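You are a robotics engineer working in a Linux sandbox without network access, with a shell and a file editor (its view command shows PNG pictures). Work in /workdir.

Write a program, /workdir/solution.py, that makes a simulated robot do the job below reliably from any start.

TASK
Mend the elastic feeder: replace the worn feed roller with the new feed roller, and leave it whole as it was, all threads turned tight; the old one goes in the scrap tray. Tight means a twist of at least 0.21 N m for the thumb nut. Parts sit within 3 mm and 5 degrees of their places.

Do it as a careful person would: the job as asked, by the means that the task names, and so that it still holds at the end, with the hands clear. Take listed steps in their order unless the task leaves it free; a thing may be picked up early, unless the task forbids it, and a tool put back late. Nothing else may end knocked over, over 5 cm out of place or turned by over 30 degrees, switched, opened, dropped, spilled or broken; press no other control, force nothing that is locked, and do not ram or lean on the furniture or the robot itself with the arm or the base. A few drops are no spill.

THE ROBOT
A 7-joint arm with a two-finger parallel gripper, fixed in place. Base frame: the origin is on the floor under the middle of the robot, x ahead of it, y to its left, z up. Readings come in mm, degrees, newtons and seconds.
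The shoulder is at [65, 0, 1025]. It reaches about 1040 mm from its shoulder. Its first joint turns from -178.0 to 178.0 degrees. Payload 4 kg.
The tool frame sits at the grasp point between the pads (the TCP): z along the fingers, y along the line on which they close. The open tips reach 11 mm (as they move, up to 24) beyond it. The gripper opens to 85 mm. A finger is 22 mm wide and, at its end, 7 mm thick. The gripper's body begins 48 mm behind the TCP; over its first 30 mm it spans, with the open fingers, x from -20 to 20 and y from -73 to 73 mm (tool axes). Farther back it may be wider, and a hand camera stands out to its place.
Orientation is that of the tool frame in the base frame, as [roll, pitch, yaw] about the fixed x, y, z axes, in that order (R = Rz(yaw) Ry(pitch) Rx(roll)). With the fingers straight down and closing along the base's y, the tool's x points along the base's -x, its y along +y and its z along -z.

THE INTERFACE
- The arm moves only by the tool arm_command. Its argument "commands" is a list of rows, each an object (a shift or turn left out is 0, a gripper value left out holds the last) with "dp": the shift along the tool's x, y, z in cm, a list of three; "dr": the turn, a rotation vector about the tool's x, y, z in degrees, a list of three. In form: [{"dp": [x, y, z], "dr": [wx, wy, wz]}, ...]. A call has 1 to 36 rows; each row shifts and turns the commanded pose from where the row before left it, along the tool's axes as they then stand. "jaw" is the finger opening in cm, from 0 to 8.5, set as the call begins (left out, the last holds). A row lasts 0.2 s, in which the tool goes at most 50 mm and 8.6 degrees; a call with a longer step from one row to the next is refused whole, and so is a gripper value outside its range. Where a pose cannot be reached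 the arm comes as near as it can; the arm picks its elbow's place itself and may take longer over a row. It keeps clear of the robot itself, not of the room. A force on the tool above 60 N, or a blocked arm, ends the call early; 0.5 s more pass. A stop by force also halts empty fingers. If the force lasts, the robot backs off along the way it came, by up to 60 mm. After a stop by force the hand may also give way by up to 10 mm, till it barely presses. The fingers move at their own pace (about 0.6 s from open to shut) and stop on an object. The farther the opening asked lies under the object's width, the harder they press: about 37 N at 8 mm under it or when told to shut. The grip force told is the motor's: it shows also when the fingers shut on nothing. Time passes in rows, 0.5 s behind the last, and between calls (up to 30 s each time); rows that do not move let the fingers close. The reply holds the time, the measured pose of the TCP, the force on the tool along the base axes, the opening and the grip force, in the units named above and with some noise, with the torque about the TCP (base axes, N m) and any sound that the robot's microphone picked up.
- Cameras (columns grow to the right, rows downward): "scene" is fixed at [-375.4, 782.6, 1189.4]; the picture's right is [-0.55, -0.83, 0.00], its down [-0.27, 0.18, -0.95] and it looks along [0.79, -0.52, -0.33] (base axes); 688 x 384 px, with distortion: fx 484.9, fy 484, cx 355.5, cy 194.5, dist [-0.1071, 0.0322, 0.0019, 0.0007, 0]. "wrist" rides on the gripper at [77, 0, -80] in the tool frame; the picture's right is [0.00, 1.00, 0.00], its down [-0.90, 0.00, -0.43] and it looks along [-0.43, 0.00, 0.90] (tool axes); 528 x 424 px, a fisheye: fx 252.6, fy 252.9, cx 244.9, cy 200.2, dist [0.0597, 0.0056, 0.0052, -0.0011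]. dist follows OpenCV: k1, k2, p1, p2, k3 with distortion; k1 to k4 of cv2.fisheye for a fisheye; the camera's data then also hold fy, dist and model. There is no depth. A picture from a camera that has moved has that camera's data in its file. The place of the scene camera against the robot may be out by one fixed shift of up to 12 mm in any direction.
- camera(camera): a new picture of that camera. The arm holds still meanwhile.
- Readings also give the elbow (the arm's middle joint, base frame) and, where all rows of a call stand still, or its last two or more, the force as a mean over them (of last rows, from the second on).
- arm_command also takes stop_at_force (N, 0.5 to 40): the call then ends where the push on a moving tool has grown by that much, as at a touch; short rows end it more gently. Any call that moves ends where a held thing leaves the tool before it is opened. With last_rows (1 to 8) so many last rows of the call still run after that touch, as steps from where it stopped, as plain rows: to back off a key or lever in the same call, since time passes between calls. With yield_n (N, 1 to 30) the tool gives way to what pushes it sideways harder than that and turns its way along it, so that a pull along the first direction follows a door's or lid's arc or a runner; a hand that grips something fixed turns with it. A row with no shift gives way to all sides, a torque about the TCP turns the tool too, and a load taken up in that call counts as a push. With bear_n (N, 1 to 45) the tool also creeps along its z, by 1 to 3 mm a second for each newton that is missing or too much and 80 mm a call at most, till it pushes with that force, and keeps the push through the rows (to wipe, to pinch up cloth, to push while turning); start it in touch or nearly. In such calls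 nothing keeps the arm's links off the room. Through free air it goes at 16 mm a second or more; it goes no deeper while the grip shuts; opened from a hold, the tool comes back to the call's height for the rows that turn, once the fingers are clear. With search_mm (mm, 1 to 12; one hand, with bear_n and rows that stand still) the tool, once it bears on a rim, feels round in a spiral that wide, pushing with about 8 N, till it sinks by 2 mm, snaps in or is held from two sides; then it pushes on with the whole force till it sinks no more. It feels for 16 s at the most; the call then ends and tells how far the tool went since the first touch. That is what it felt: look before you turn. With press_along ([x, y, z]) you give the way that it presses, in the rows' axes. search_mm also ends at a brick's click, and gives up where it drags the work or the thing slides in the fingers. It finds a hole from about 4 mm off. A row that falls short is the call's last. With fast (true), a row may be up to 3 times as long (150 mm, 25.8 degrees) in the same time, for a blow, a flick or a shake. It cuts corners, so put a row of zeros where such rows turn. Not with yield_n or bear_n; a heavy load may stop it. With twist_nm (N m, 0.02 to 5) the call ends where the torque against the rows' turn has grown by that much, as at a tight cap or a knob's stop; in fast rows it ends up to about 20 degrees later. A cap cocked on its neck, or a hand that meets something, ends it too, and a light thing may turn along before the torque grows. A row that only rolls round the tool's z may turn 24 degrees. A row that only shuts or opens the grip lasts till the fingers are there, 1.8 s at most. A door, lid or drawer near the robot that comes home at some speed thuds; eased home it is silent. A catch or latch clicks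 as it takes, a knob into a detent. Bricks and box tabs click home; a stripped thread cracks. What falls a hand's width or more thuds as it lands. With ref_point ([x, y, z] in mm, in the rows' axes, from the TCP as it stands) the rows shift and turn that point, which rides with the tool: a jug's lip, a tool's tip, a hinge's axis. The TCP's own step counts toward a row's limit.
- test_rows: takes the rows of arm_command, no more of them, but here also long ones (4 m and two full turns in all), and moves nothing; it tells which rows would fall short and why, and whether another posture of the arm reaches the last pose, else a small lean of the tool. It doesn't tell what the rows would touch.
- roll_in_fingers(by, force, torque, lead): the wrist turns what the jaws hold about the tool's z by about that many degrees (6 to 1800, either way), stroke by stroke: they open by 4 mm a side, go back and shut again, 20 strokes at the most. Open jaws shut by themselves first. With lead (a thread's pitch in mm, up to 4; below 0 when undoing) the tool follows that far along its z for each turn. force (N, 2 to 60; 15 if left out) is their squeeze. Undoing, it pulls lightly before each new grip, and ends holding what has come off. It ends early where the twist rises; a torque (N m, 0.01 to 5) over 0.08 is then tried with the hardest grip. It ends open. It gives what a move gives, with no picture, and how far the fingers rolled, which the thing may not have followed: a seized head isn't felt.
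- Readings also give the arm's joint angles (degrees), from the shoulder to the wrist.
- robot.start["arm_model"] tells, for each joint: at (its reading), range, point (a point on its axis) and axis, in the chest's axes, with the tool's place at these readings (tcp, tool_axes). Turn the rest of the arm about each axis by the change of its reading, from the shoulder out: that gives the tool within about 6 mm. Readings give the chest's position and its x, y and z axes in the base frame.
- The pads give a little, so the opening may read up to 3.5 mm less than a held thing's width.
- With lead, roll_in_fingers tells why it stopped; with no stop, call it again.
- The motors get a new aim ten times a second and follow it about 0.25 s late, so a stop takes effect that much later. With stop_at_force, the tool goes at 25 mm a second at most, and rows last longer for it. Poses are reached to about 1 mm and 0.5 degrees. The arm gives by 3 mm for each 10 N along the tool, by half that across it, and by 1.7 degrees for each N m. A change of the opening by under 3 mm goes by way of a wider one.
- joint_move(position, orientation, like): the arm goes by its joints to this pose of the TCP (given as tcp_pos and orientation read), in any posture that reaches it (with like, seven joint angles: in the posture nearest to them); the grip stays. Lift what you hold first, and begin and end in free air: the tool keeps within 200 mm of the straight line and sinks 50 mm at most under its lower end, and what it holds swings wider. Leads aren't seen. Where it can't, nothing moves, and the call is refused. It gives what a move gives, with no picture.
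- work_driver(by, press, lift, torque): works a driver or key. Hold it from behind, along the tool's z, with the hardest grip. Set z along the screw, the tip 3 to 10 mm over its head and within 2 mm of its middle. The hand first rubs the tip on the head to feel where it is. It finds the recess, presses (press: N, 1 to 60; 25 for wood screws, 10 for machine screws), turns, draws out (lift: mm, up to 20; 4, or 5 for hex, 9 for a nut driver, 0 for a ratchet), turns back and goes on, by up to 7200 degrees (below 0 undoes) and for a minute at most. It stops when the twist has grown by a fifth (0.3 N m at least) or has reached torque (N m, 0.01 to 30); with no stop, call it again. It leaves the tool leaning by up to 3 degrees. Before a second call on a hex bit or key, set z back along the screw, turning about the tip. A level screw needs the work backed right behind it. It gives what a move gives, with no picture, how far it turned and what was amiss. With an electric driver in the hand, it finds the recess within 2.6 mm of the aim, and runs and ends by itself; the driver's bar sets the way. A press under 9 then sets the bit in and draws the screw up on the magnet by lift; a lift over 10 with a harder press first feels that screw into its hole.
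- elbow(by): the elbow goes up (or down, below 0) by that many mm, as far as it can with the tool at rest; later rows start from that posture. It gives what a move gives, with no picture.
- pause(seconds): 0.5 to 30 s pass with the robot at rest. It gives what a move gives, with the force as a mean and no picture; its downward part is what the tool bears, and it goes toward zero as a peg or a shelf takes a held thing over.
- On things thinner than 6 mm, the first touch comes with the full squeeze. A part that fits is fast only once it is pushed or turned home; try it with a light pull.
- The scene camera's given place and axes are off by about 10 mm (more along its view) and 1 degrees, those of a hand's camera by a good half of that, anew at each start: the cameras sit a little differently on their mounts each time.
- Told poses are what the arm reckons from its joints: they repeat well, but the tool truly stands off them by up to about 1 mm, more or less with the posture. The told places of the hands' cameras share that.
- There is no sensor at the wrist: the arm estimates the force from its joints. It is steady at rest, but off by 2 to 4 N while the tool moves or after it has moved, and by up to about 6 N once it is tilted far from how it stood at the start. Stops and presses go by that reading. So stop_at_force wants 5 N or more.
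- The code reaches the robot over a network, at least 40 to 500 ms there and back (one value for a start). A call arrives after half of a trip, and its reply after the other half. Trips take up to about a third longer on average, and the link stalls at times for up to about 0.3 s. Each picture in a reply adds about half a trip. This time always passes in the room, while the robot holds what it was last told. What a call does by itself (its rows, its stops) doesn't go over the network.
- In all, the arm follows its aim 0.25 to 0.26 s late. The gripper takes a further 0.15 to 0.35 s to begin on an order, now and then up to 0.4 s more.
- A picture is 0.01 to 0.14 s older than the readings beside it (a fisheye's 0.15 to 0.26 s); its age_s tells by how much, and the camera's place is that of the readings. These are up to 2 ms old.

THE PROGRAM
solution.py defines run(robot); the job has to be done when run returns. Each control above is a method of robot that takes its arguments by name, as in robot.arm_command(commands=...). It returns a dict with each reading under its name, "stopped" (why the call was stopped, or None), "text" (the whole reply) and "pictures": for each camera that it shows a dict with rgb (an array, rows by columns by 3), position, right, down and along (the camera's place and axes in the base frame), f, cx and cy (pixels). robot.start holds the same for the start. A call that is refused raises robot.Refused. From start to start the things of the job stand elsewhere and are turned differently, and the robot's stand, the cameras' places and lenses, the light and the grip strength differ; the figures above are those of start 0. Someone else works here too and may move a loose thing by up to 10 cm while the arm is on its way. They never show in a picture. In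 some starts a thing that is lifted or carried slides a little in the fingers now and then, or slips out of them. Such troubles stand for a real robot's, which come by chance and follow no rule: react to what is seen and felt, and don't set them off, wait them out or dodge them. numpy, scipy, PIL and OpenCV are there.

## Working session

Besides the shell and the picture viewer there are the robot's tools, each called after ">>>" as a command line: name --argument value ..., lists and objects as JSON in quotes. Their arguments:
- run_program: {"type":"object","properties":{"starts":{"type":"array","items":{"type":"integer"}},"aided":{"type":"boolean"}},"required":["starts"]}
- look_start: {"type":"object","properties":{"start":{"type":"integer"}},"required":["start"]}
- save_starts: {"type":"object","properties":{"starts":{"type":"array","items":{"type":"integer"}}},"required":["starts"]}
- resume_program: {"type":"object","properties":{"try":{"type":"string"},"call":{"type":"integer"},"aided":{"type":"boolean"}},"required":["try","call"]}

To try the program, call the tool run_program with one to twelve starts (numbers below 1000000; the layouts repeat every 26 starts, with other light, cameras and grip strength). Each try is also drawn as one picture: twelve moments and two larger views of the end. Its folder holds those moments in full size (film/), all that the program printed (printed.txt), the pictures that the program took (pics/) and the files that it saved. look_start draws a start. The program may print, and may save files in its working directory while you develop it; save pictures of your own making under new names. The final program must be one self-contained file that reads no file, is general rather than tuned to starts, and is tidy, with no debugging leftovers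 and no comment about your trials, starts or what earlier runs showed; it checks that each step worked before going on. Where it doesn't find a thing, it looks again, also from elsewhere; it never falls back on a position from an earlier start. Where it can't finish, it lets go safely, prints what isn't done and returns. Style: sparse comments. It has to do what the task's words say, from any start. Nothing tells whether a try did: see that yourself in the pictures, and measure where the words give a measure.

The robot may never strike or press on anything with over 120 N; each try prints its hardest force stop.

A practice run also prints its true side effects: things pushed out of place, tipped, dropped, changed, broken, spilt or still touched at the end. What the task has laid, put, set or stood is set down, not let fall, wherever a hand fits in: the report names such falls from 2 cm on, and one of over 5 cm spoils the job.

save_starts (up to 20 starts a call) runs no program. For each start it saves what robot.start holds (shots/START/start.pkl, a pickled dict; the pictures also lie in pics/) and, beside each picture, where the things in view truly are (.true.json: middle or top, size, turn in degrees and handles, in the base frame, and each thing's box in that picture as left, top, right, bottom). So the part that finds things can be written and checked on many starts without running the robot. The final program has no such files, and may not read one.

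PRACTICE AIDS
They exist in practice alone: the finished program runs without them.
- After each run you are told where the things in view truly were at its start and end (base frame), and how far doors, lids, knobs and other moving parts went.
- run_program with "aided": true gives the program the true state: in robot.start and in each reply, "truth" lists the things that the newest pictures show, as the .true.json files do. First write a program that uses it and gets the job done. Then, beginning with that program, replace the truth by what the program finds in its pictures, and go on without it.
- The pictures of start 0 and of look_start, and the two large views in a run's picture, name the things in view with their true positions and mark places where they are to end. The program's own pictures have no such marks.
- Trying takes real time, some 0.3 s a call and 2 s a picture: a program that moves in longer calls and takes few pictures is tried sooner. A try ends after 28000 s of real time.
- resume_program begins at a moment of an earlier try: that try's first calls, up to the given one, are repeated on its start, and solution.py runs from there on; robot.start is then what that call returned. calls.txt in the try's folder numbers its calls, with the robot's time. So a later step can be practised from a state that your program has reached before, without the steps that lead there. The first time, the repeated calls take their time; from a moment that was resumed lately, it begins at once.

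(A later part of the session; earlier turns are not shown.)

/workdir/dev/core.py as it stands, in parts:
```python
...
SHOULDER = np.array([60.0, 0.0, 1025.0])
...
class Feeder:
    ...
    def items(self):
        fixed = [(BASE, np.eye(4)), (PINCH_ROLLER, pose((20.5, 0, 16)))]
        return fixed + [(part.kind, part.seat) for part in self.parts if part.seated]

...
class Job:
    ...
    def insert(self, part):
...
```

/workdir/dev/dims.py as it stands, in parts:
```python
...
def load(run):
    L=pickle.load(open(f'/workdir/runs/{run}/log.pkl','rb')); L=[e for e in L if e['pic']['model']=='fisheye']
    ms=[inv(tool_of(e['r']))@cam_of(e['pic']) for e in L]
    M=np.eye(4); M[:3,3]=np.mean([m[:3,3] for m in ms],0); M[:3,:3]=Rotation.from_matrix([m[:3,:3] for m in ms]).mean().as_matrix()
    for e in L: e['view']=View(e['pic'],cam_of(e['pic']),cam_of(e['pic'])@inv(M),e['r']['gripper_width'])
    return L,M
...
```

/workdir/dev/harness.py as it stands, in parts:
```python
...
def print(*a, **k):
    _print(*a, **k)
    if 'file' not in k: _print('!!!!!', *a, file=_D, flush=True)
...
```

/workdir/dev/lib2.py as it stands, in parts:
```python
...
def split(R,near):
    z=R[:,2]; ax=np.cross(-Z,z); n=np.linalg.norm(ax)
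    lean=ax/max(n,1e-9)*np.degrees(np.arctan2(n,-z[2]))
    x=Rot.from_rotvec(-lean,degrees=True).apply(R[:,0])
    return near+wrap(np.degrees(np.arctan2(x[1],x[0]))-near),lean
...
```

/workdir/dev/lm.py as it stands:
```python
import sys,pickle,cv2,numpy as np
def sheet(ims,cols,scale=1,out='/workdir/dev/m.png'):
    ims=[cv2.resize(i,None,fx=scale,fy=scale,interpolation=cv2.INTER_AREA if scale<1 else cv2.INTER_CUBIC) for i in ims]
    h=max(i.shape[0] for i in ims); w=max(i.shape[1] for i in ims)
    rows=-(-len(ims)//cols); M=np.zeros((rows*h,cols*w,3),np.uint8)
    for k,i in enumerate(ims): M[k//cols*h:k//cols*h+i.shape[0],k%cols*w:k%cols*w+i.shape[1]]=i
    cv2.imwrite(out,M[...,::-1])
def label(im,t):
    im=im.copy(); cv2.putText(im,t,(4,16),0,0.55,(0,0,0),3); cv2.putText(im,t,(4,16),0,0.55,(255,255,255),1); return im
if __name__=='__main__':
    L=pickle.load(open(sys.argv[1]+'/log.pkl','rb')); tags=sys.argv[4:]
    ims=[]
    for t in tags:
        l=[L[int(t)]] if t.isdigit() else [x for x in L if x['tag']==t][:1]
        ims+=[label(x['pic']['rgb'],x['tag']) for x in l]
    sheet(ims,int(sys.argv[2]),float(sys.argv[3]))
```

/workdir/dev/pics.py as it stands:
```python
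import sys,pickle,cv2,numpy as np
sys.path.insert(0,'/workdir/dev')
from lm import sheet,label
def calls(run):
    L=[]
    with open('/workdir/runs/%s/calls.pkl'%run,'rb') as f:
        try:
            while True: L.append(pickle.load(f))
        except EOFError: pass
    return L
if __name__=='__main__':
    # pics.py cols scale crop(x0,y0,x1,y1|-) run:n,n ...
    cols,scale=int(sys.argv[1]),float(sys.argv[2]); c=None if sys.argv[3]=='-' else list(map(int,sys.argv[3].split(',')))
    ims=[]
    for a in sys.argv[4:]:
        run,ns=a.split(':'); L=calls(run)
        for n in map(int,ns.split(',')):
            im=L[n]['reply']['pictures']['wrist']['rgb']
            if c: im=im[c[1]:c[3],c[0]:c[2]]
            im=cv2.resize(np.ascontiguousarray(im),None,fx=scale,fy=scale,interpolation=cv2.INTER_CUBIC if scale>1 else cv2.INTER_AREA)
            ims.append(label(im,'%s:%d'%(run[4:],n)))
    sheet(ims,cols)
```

>>> run_program --starts '[78,80,85,87,88,89]' --aided true

```text
start 78: the program ran to its end; ended at 1215 s after 394 calls; force stops 0; side effects: none; picture: runs/035_start78/film.png
truly, at the start (base frame, mm): elastic feeder base middle [415.0, 565.0, 754.0], turned -89.0 degrees; feed roller middle [518.0, 360.0, 719.0], turned -8.0 degrees; pinch roller middle [415.0, 545.0, 735.0], turned -89.0 degrees; bearing plate middle [415.0, 565.0, 758.0], turned -89.0 degrees; top plate middle [415.0, 565.0, 781.0], turned -89.0 degrees; hand wheel middle [414.0, 586.0, 794.0], turned -89.0 degrees; thumb nut middle [413.0, 643.0, 792.0], turned -89.0 degrees; thumb nut middle [417.0, 487.0, 792.0], turned -89.0 degrees; worn feed roller middle [414.0, 586.0, 735.0], turned -89.0 degrees; scrap top [408.0, 202.0, 708.0], turned -136.0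 degrees; scrap tray middle [408.0, 202.0, 720.0], turned -136.0 degrees
truly, at the end (base frame, mm): elastic feeder base middle [419.0, 562.0, 754.0], turned -90.0 degrees; feed roller middle [418.0, 582.0, 735.0], turned -33.0 degrees; pinch roller middle [419.0, 542.0, 735.0], turned -91.0 degrees; bearing plate middle [419.0, 562.0, 758.0], turned -90.0 degrees; top plate middle [419.0, 562.0, 781.0], turned -90.0 degrees; hand wheel middle [419.0, 583.0, 794.0], turned -89.0 degrees; thumb nut middle [418.0, 640.0, 792.0], turned -26.0 degrees; thumb nut middle [419.0, 484.0, 792.0], turned -57.0 degrees; worn feed roller middle [405.0, 199.0, 723.0], turned -151.0 degrees; scrap top [408.0, 202.0, 708.0], turned -136.0 degrees; iron plug middle [420.0, 740.0, 725.0], turned 90.0 degrees; poly mailer middle [748.0, 480.0, 734.0], its own corners [[872.0, 274.0, 733.0], [890.0, 673.0, 735.0], [623.0, 687.0, 733.0], [605.0, 287.0, 733.0]], 100% lying open; banded mailer bundle middle [750.0, 480.0, 718.0], turned 86.0 degrees; scrap tray middle [408.0, 202.0, 720.0], turned -136.0 degrees
bearing plate: it has been moved; trying again
The feeder is mended.

start 80: the program ran to its end; ended at 930 s after 351 calls; force stops 0; side effects: none; picture: runs/035_start80/film.png
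truly, at the start (base frame, mm): elastic feeder base middle [429.0, -402.0, 754.0], turned 151.0 degrees; feed roller middle [97.0, -411.0, 719.0], turned 179.0 degrees; pinch roller middle [412.0, -392.0, 735.0], turned 151.0 degrees; bearing plate middle [429.0, -402.0, 758.0], turned 151.0 degrees; gear middle [447.0, -412.0, 768.0], turned 151.0 degrees; gear middle [412.0, -392.0, 768.0], turned 158.0 degrees; top plate middle [429.0, -402.0, 781.0], turned 151.0 degrees; hand wheel middle [447.0, -412.0, 794.0], turned 151.0 degrees; thumb nut middle [497.0, -440.0, 792.0], turned 151.0 degrees; thumb nut middle [361.0, -364.0, 792.0], turned 151.0 degrees; worn feed roller middle [447.0, -412.0, 735.0], turned 151.0 degrees; scrap top [215.0, -455.0, 708.0], turned 100.0 degrees
truly, at the end (base frame, mm): elastic feeder base middle [429.0, -402.0, 754.0], turned 151.0 degrees; feed roller middle [447.0, -412.0, 735.0], turned 176.0 degrees; pinch roller middle [411.0, -392.0, 735.0], turned 151.0 degrees; bearing plate middle [429.0, -403.0, 758.0], turned 151.0 degrees; top plate middle [429.0, -403.0, 781.0], turned 152.0 degrees; hand wheel middle [447.0, -412.0, 794.0], turned 151.0 degrees; thumb nut middle [497.0, -440.0, 792.0], turned 123.0 degrees; thumb nut middle [360.0, -365.0, 792.0], turned 112.0 degrees; worn feed roller middle [216.0, -454.0, 723.0], turned 109.0 degrees; scrap top [215.0, -455.0, 708.0], turned 100.0 degrees; iron plug middle [690.0, -420.0, 725.0], turned 0.0 degrees; scrap tray middle [215.0, -455.0, 720.0], turned 100.0 degrees; poly mailer middle [430.0, -748.0, 734.0], its own corners [[223.0, -872.0, 733.0], [623.0, -891.0, 735.0], [637.0, -624.0, 733.0], [237.0, -605.0, 733.0]], 100% lying open; banded mailer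 bundle middle [430.0, -750.0, 718.0], turned -4.0 degrees
The feeder is mended.

start 85: the program ran to its end; ended at 1032 s after 401 calls; force stops 0; side effects: none; picture: runs/035_start85/film.png
truly, at the start (base frame, mm): elastic feeder base middle [412.0, -456.0, 754.0], turned 178.0 degrees; feed roller middle [255.0, -602.0, 719.0], turned -91.0 degrees; pinch roller middle [391.0, -456.0, 735.0], turned 178.0 degrees; bearing plate middle [412.0, -456.0, 758.0], turned 178.0 degrees; gear middle [432.0, -457.0, 768.0], turned 178.0 degrees; gear middle [391.0, -456.0, 768.0], turned -175.0 degrees; top plate middle [412.0, -456.0, 781.0], turned 178.0 degrees; hand wheel middle [432.0, -457.0, 794.0], turned 178.0 degrees; thumb nut middle [490.0, -460.0, 792.0], turned 178.0 degrees; thumb nut middle [334.0, -453.0, 792.0], turned 178.0 degrees; worn feed roller middle [432.0, -457.0, 735.0], turned 178.0 degrees; iron plug middle [740.0, -520.0, 725.0], turned 0.0 degrees
truly, at the end (base frame, mm): elastic feeder base middle [412.0, -457.0, 754.0], turned 178.0 degrees; feed roller middle [432.0, -458.0, 735.0], turned -21.0 degrees; pinch roller middle [391.0, -456.0, 735.0], turned 178.0 degrees; bearing plate middle [412.0, -457.0, 758.0], turned -2.0 degrees; gear middle [432.0, -457.0, 768.0], turned 178.0 degrees; gear middle [392.0, -456.0, 768.0], turned -174.0 degrees; top plate middle [412.0, -457.0, 781.0], turned 178.0 degrees; hand wheel middle [432.0, -458.0, 794.0], turned 177.0 degrees; thumb nut middle [490.0, -460.0, 792.0], turned -101.0 degrees; thumb nut middle [334.0, -454.0, 792.0], turned -132.0 degrees; worn feed roller middle [41.0, -565.0, 723.0], turned 103.0 degrees; scrap top [40.0, -560.0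, 708.0], turned -180.0 degrees; iron plug middle [740.0, -520.0, 725.0], turned 0.0 degrees
bearing plate: it slipped from the fingers; trying again
top plate: it slipped from the fingers; trying again
The feeder is mended.

start 87: the program ran to its end; ended at 1216 s after 387 calls; force stops 0; side effects: none; picture: runs/035_start87/film.png
truly, at the start (base frame, mm): elastic feeder base middle [555.0, -111.0, 754.0], turned 180.0 degrees; feed roller middle [341.0, -192.0, 719.0], turned -137.0 degrees; pinch roller middle [534.0, -111.0, 735.0], turned 180.0 degrees; bearing plate middle [555.0, -111.0, 758.0], turned 180.0 degrees; gear middle [534.0, -111.0, 768.0], turned -173.0 degrees; top plate middle [555.0, -111.0, 781.0], turned 180.0 degrees; hand wheel middle [575.0, -111.0, 794.0], turned 180.0 degrees; thumb nut middle [633.0, -112.0, 792.0], turned 180.0 degrees; thumb nut middle [477.0, -111.0, 792.0], turned 180.0 degrees; worn feed roller middle [575.0, -111.0, 735.0], turned 180.0 degrees; scrap top [318.0, -332.0, 708.0], turned -135.0 degrees
truly, at the end (base frame, mm): elastic feeder base middle [555.0, -111.0, 754.0], turned 179.0 degrees; feed roller middle [575.0, -111.0, 735.0], turned -88.0 degrees; pinch roller middle [534.0, -111.0, 735.0], turned 179.0 degrees; bearing plate middle [555.0, -111.0, 758.0], turned 180.0 degrees; top plate middle [555.0, -111.0, 781.0], turned 179.0 degrees; hand wheel middle [575.0, -111.0, 794.0], turned 180.0 degrees; thumb nut middle [633.0, -112.0, 792.0], turned -136.0 degrees; thumb nut middle [477.0, -110.0, 792.0], turned -156.0 degrees; worn feed roller middle [316.0, -329.0, 723.0], turned 128.0 degrees; scrap top [318.0, -332.0, 708.0], turned -135.0 degrees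; poly mailer middle [833.0, -225.0, 734.0], its own corners [[775.0, -459.0, 733.0], [1070.0, -190.0, 735.0], [891.0, 9.0, 733.0], [596.0, -260.0, 733.0]], 100% lying open; banded mailer bundle middle [834.0, -226.0, 718.0], turned 41.0 degrees; scrap tray middle [318.0, -332.0, 720.0], turned -135.0 degrees; iron plug middle [785.0, 191.0, 725.0], turned 45.0 degrees
top plate: it slipped from the fingers; trying again
top plate: something is in the way of the fingers; trying again
The feeder is mended.

start 88: the program ran to its end; ended at 1392 s after 547 calls; force stops 0; side effects: none; picture: runs/035_start88/film.png
truly, at the start (base frame, mm): elastic feeder base middle [382.0, 513.0, 754.0], turned -109.0 degrees; feed roller middle [506.0, 424.0, 719.0], turned -10.0 degrees; pinch roller middle [375.0, 493.0, 735.0], turned -109.0 degrees; bearing plate middle [382.0, 513.0, 758.0], turned -109.0 degrees; top plate middle [382.0, 513.0, 781.0], turned -109.0 degrees; hand wheel middle [388.0, 532.0, 794.0], turned -109.0 degrees; thumb nut middle [407.0, 586.0, 792.0], turned -109.0 degrees; thumb nut middle [357.0, 439.0, 792.0], turned -109.0 degrees; worn feed roller middle [388.0, 532.0, 735.0], turned -109.0 degrees; scrap top [359.0, 253.0, 708.0], turned 120.0 degrees; scrap tray middle [359.0, 253.0, 720.0], turned 120.0 degrees
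truly, at the end (base frame, mm): elastic feeder base middle [382.0, 512.0, 754.0], turned -108.0 degrees; feed roller middle [389.0, 532.0, 735.0], turned 3.0 degrees; pinch roller middle [376.0, 493.0, 735.0], turned -108.0 degrees; bearing plate middle [383.0, 512.0, 758.0], turned -108.0 degrees; top plate middle [382.0, 512.0, 781.0], turned -108.0 degrees; hand wheel middle [388.0, 532.0, 794.0], turned -109.0 degrees; thumb nut middle [407.0, 586.0, 792.0], turned -61.0 degrees; thumb nut middle [357.0, 438.0, 792.0], turned 82.0 degrees; worn feed roller middle [358.0, 254.0, 723.0], turned -110.0 degrees; scrap top [359.0, 253.0, 708.0], turned 120.0 degrees; scrap tray middle [359.0, 253.0, 720.0], turned 120.0 degrees; iron plug middle [420.0, 890.0, 725.0], turned 90.0 degrees; poly mailer middle [748.0, 630.0, 734.0], its own corners [[872.0, 424.0, 733.0], [890.0, 823.0, 735.0], [623.0, 837.0, 733.0], [605.0, 437.0, 733.0]], 100% lying open; banded mailer bundle middle [750.0, 630.0, 718.0], turned 86.0 degrees
thumb nut: it slipped from the fingers; trying again
bearing plate: it slipped from the fingers; trying again
bearing plate: it slipped from the fingers; trying again
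gear: the fingers did not close on it; trying again
gear: something is in the way of the fingers; trying again
gear: something is in the way of the fingers; trying again
gear: the arm met something; trying again
gear: something is in the way of the fingers; trying again
gear: something is in the way of the fingers; trying again
gear: something is in the way of the fingers; trying again
gear: something is in the way of the fingers; trying again
The feeder is mended.

start 89: the program ran to its end; ended at 950 s after 346 calls; force stops 0; side effects: none; picture: runs/035_start89/film.png
truly, at the start (base frame, mm): elastic feeder base middle [667.0, 13.0, 754.0], turned -151.0 degrees; feed roller middle [489.0, -70.0, 719.0], turned -42.0 degrees; pinch roller middle [649.0, 3.0, 735.0], turned -151.0 degrees; bearing plate middle [667.0, 13.0, 758.0], turned -151.0 degrees; top plate middle [667.0, 13.0, 781.0], turned -151.0 degrees; hand wheel middle [685.0, 23.0, 794.0], turned -151.0 degrees; thumb nut middle [735.0, 51.0, 792.0], turned -151.0 degrees; thumb nut middle [599.0, -25.0, 792.0], turned -151.0 degrees; worn feed roller middle [685.0, 23.0, 735.0], turned -151.0 degrees; scrap top [539.0, -192.0, 708.0], turned 152.0 degrees
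truly, at the end (base frame, mm): elastic feeder base middle [666.0, 13.0, 754.0], turned -151.0 degrees; feed roller middle [684.0, 23.0, 735.0], turned 26.0 degrees; pinch roller middle [648.0, 3.0, 735.0], turned -151.0 degrees; bearing plate middle [667.0, 13.0, 758.0], turned -151.0 degrees; top plate middle [667.0, 13.0, 781.0], turned -151.0 degrees; hand wheel middle [684.0, 23.0, 794.0], turned -150.0 degrees; thumb nut middle [735.0, 51.0, 792.0], turned -91.0 degrees; thumb nut middle [598.0, -25.0, 792.0], turned -151.0 degrees; worn feed roller middle [539.0, -191.0, 723.0], turned 158.0 degrees; scrap top [539.0, -192.0, 708.0], turned 152.0 degrees; iron plug middle [856.0, 191.0, 725.0], turned 45.0 degrees; scrap tray middle [539.0, -192.0, 720.0], turned 152.0 degrees; poly mailer middle [904.0, -225.0, 734.0], its own corners [[845.0, -459.0, 733.0], [1141.0, -190.0, 735.0], [962.0, 9.0, 733.0], [666.0, -260.0, 733.0]], 100% lying open; banded mailer bundle middle [905.0, -226.0, 718.0], turned 41.0 degrees
The feeder is mended.
```

```bash
cd /workdir; for s in 85 87 88; do echo "== $s"; dev/story.sh 035_start$s | sed -E 's/(grip[0-9]+; )+/g; /g'; done
```

```text
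== 85
q.81; q.28/.13; g; !!154 bearing plate: it slipped from the fingers; q.85/.44; q.79/.50; found@175 r- t15/165; g; q.78/.38; found@196 r- t0/None; g; feel; g; feel; g; !!289 top plate: it slipped from the fingers; q.64/.35; found@300 r0.0 t0/0; g; found@315 r0.0 t0/0; g; feel; !!401 The feeder is mended.; 
== 87
q.90/.62; q.39; g; !!109 top plate: it slipped from the fingers; q.59/.38; found@120 r- t0/0; g; feel; g; feel; g; !!253 top plate: something is in the way of the fingers; q.60/.40; found@265 r- t0/0; along 20; g; q.64/.33; found@286 r- t0/0; g; found@302 r0.0 t0/0; g; !!387 The feeder is mended.; 
== 88
q.58; q.44/.17; g; !!96 thumb nut: it slipped from the fingers; q.81/.25; found@106 r8.18 t0/0; q.77/.14; found@132 r- t0/0; g; !!185 bearing plate: it slipped from the fingers; q.75/.33; found@197 r- t0/0; g; !!238 bearing plate: it slipped from the fingers; q.72/.35; found@248 r0.0 t0/0; g; found@263 r0.0 t0/0; g; !!268 gear: the fingers did not close on it; q.74/.20; q.77/.54; found@292 r- t0/0; !!299 gear: something is in the way of the fingers; q.75/.54; found@310 r- t0/0; !!316 gear: something is in the way of the fingers; q.73/.55; found@328 r- t0/0; !!331 gear: the arm met something; q.74/.51; found@344 r- t0/0; !!349 gear: something is in the way of the fingers; q.76/.46; found@361 r- t0/0; !!365 gear: something is in the way of the fingers; q.74/.55; found@377 r- t0/0; !!381 gear: something is in the way of the fingers; q.75/.48; found@393 r- t0/0; !!399 gear: something is in the way of the fingers; q.75/.53; found@411 r- t0/0; g; feel; found@430 r0.0 t0/0; g; !!547 The feeder is mended.; 
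```

```bash
cd /workdir; grep -E "^(26[5-8]|29[2-9]|31[4-6]|33[01]|34[89]|36[45]|38[01]|39[89]|41[4-7]) " runs/035_start88/dbg.txt | grep -v " pic " | sed -E 's/stopped in row.*/STOP/' | cut -c1-150; grep "find_near True gear" runs/035_start88/dbg.txt | cut -c1-130 | head -4;  grep -E -B4 "in the way" runs/035_start87/dbg.txt | cut -c1-170; python dev/pics.py 3 0.8 - 035_start88:292,288,265 035_start87:250,265,120 2>&1 | tail -1; grep " pic " runs/035_start88/dbg.txt | awk '$1>260 && $1<295 {printf "%s ",$1}'; echo;  grep " pic " runs/035_start87/dbg.txt | awk '$1>245 && $1<270 {printf "%s ",$1}'
```

```text
266 666 pick/travel/move n=3 jaw=5.4 [566.7, 191.5, 844.9] [-179.8, 0.0, 71.8] F [-0.4, -0.7, -1.8] w 54.2 j7 21   
267 672 pick/reach_down n=24 sf=10 [566.5, 192.1, 727.2] [-179.8, 0.0, 71.8] F [-0.1, -1.0, 0.8] w 54.2 j7 16   
268 673 pick/grip/jaws n=1 jaw=3.1 [566.4, 192.0, 727.1] [-179.8, 0.0, 71.8] F [-0.1, -1.2, 0.8] w 31.6 j7 16   
293 712 pick/travel/move n=4 [540.5, 159.2, 1029.2] [179.8, -0.2, 71.6] F [0.4, -0.4, -1.1] w 54.2 j7 30   
294 713 pick/travel/move n=1 [542.5, 159.7, 1027.8] [179.9, -0.1, 71.6] F [-1.1, 0.6, -0.5] w 54.2 j7 30   
295 714 pick/travel/move n=2 [480.2, 178.5, 1027.4] [179.9, 0.4, 71.5] F [1.9, -1.3, 0.1] w 54.2 j7 24   
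296 715 pick/travel/move n=1 [480.5, 180.9, 1029.0] [-179.9, -0.4, 72.1] F [0.1, -1.9, 0.2] w 54.2 j7 25   
297 716 pick/travel/move n=1 [479.8, 180.2, 1028.3] [-180.0, 0.4, 71.5] F [0.4, -1.0, 0.2] w 54.2 j7 24   
298 724 pick/travel/move n=7 jaw=5.4 sf=15 [479.1, 179.9, 845.5] [180.0, 0.3, 71.6] F [-2.1, -0.7, -1.8] w 54.2 j7 13   
299 726 pick/reach_down n=24 sf=10 [479.2, 179.8, 823.6] [179.4, 0.1, 71.2] F [-0.8, -0.1, 0.0] w 54.2 j7 11 STOP
314 753 pick/travel/move n=3 jaw=5.4 sf=15 [480.8, 179.1, 844.5] [-179.7, -0.3, 101.7] F [-2.6, 0.3, -1.0] w 54.2 j7 40   
315 754 pick/travel/move n=3 jaw=5.4 sf=15 [479.5, 179.4, 844.7] [-179.7, -0.3, 101.7] F [-1.3, -1.5, -1.0] w 54.2 j7 40   
316 757 pick/reach_down n=24 sf=10 [479.0, 180.3, 823.0] [179.5, 0.2, 101.5] F [-1.9, -0.4, 0.0] w 54.2 j7 37 STOP
330 783 pick/travel/move n=4 [480.4, 179.8, 1028.3] [-179.8, -0.1, 41.5] F [-0.8, -0.4, 0.6] w 54.2 j7 -1   
331 790 pick/travel/move n=7 jaw=5.4 sf=15 [479.7, 179.6, 880.5] [-179.9, 0.0, 41.6] F [-1.5, -0.8, -0.6] w 54.2 j7 -8 STOP
348 826 pick/travel/move n=3 jaw=5.4 sf=15 [479.6, 180.5, 846.2] [179.8, -0.1, 41.8] F [-3.3, 2.6, 6.1] w 54.2 j7 -10   
349 827 pick/reach_down n=24 sf=10 [480.0, 180.0, 844.2] [-179.9, -0.1, 41.8] F [-1.0, -0.8, -1.2] w 54.2 j7 -10 STOP
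364 862 pick/travel/move n=7 jaw=5.4 sf=15 [479.5, 179.0, 845.2] [-179.9, 0.3, 131.2] F [-1.2, -0.3, -0.4] w 54.2 j7 65   
365 867 pick/reach_down n=24 sf=10 [479.5, 180.2, 762.5] [-179.9, 0.3, 131.2] F [-0.4, -0.4, -0.9] w 54.2 j7 59 STOP
380 903 pick/travel/move n=7 jaw=5.4 sf=15 [479.2, 178.8, 845.8] [179.8, 0.1, 11.4] F [-1.6, -1.9, 1.5] w 54.2 j7 -35   
381 905 pick/reach_down n=24 sf=10 [478.3, 179.5, 814.7] [179.2, -0.3, 11.3] F [-0.5, -1.0, 0.4] w 54.2 j7 -38 STOP
398 945 pick/travel/move n=7 jaw=5.4 sf=15 [480.0, 179.8, 845.3] [179.9, 0.1, -18.2] F [0.1, 1.0, -0.1] w 54.2 j7 -60   
399 949 pick/reach_down n=24 sf=10 [479.3, 180.1, 765.0] [179.5, -0.3, -18.3] F [-3.3, -0.3, -0.5] w 54.2 j7 -64 STOP
414 985 pick/travel/move n=7 jaw=5.4 sf=15 [479.8, 179.4, 845.4] [179.9, -0.1, 71.6] F [0.1, -1.9, -0.5] w 54.2 j7 17   
415 990 pick/reach_down n=24 sf=10 [479.5, 179.1, 727.6] [179.9, -0.1, 71.6] F [0.4, 0.2, -2.2] w 54.2 j7 9   
416 992 pick/grip/jaws n=1 jaw=3.1 [479.5, 179.0, 727.5] [179.9, -0.1, 71.6] F [0.2, -0.4, -2.3] w 40.2 j7 9   
417 995 pick/rise n=8 [479.5, 179.3, 846.0] [179.9, -0.2, 71.6] F [-0.4, -0.4, -0.7] w 40.2 j7 17   
     # find_near True gear rise None tilt 0 true [480.0, 180.0, 710.0] err [-0.3 -0.2 -0.7] yaw -96.0/-6.0 tilt 0 (21s)
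     # find_near True gear rise None tilt 0 true [480.0, 180.0, 710.0] err [-0.5 -0.3 -0.7] yaw -96.0/-5.9 tilt 0 (8s)
     # find_near True gear rise None tilt 0 true [480.0, 180.0, 710.0] err [-0.1  0.  -0.7] yaw -96.0/-5.1 tilt 0 (11s)
     # find_near True gear rise None tilt 0 true [480.0, 180.0, 710.0] err [-0.4 -0.  -0.7] yaw -96.0/-118.7 tilt 0 (11s)
     # track True q0.72 [ 554.8 -111.7  703.5] 179.9 true [555.0, -111.0, 754.0] err [-0.2 -0.7  0. ] yaw 180.0/179.9 tilt 0 
     # recognise top plate q0.67 [551.6 -11.3 703.5] true [552.0, -11.0, 708.0] err [-0.4 -0.3 -0.5] yaw 177.0/-3.5 tilt 0 
252 755 pick/travel/move n=3 jaw=6.6 [550.9, -11.6, 845.7] [-180.0, -0.2, -3.5] F [-0.5, 1.0, 1.8] w 66.5 j7 -34   
253 761 pick/reach_down n=25 sf=10 [551.2, -11.8, 730.6] [179.8, -0.2, -3.6] F [-1.8, 0.8, 2.3] w 66.5 j7 -41 stopped in row 25: the force on the tool changed by as much 
!!!!! top plate: something is in the way of the fingers; trying again
KeyError: 'wrist'
263 265 272 274 277 279 285 287 292 
249 251 257 259 263 265 
```

```bash
cd /workdir; python dev/pics.py 3 0.85 - 035_start88:265,279,285,287,292,411 2>&1 | tail -1; python - <<'EOF'
import sys; sys.path.insert(0,'/workdir/dev')
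from pics import calls
L=calls('035_start88')
seen={}
for n,e in enumerate(L):
    for t in (e['reply'].get('truth') or []) if e['name'] in('camera','start') else []:
        if t['name'] not in ('gear','thumb nut','top plate','bearing plate','hand wheel','feed roller','worn feed roller','pinch roller','elastic feeder base','scrap'):
            k=(t['name'],tuple(t.get('centre',())))
            if k not in seen: seen[k]=1; print(n,t['name'],t.get('centre'),t.get('size'),t.get('yaw'))
EOF
```

```text
0 scrap tray [359.0, 253.0, 720.0] [120.0, 100.0, 32.0] 120.0
7 leaflet [424.0, -58.0, 837.0] [420.0, 193.0, 265.0] -94.0
17 iron plug [420.0, 890.0, 725.0] [36.0, 36.0, 41.0] 90.0
17 poly mailer [748.0, 630.0, 734.0] None None
17 banded mailer bundle [750.0, 630.0, 718.0] [400.0, 270.0, 29.0] 86.0
141 large wine red rain cover [880.0, 250.0, 717.0] None None
169 ochre rain cover [850.0, -41.0, 717.0] None None
233 small royal blue rain cover [984.0, 134.0, 735.0] None None
285 leaflet [432.0, -55.0, 837.0] [420.0, 193.0, 265.0] -97.0
303 leaflet [436.0, -54.0, 837.0] [420.0, 193.0, 265.0] -99.0
310 leaflet [435.0, -55.0, 837.0] [420.0, 193.0, 265.0] -99.0
322 leaflet [446.0, -53.0, 837.0] [420.0, 193.0, 265.0] -103.0
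328 leaflet [444.0, -52.0, 837.0] [420.0, 193.0, 265.0] -102.0
337 leaflet [452.0, -61.0, 837.0] [420.0, 193.0, 265.0] -106.0
355 leaflet [457.0, -68.0, 837.0] [420.0, 193.0, 265.0] -108.0
371 leaflet [455.0, -77.0, 837.0] [420.0, 193.0, 265.0] -108.0
387 leaflet [457.0, -79.0, 837.0] [420.0, 193.0, 265.0] -109.0
405 leaflet [456.0, -85.0, 837.0] [420.0, 193.0, 265.0] -109.0
```

View /workdir/dev/m.png

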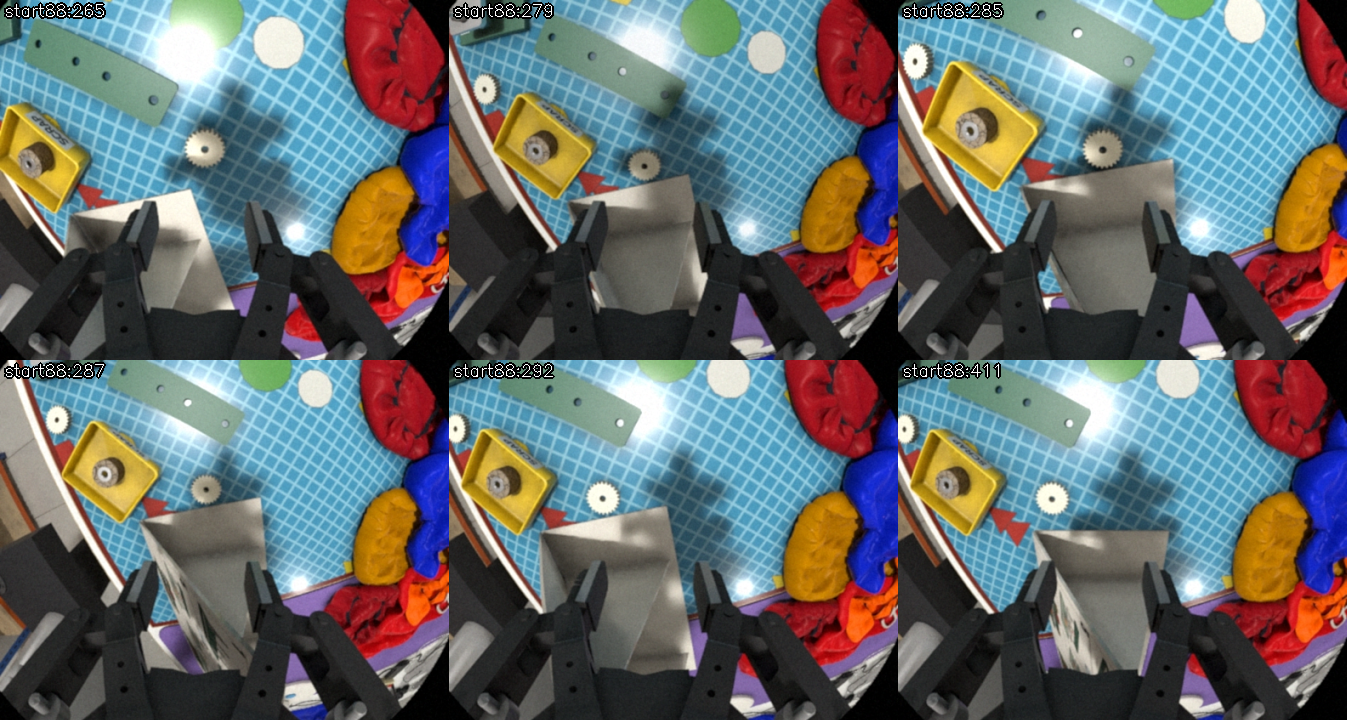

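```bash
cd /workdir/dev; cat > t_map.py <<'EOF'
import sys,pickle; sys.path.insert(0,'/workdir/dev')
from core import *
from lm import sheet,label
ims=[]
for run in sys.argv[1:]:
    level,o,free,inside,fp,new,tray=pickle.load(open('/workdir/runs/%s/bench.pkl'%run,'rb'))
    im=np.zeros(inside.shape+(3,),np.uint8)
    for h,c in zip((115,80,45,25,5,0),((60,60,160),(60,120,200),(60,180,180),(120,200,120),(200,200,120),(255,255,255))): im[free[h]]=c
    def px(p): return tuple(int(v) for v in ((np.array(p[:2])-o[:2])/5)[::-1])
    cv2.circle(im,px(fp[:3,3]),3,(255,0,0),-1); cv2.circle(im,px(SHOULDER),4,(255,0,255),-1); cv2.circle(im,px(SHOULDER),141,(255,0,255),1)
    if '88' in run: cv2.circle(im,px((480,180)),4,(255,0,0),1)
    ims.append(label(cv2.resize(im[50:280,40:270],None,fx=2,fy=2,interpolation=cv2.INTER_NEAREST),run))
sheet(ims,3)
EOF
python t_map.py 035_start88 035_start87 035_start78 035_start80 035_start85 035_start89; python - <<'EOF'
import json,glob,collections
H=collections.defaultdict(set)
for f in glob.glob('/workdir/shots/*/pics/*.true.json')+glob.glob('/workdir/shots/*/*.true.json'):
    s=int(f.split('/')[3]); d=json.load(open(f)); d=d if isinstance(d,list) else d.get('things',[])
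    for t in d:
        if t.get('size') and t['size'][2]>60 and 'feeder' not in t['name']: H[(t['name'],round(t['size'][2]))].add(s%26)
for k,v in H.items(): print(k,sorted(v))
EOF
```

```text
Traceback (most recent call last):
  File "<stdin>", line 6, in <module>
IndexError: list index out of range
```

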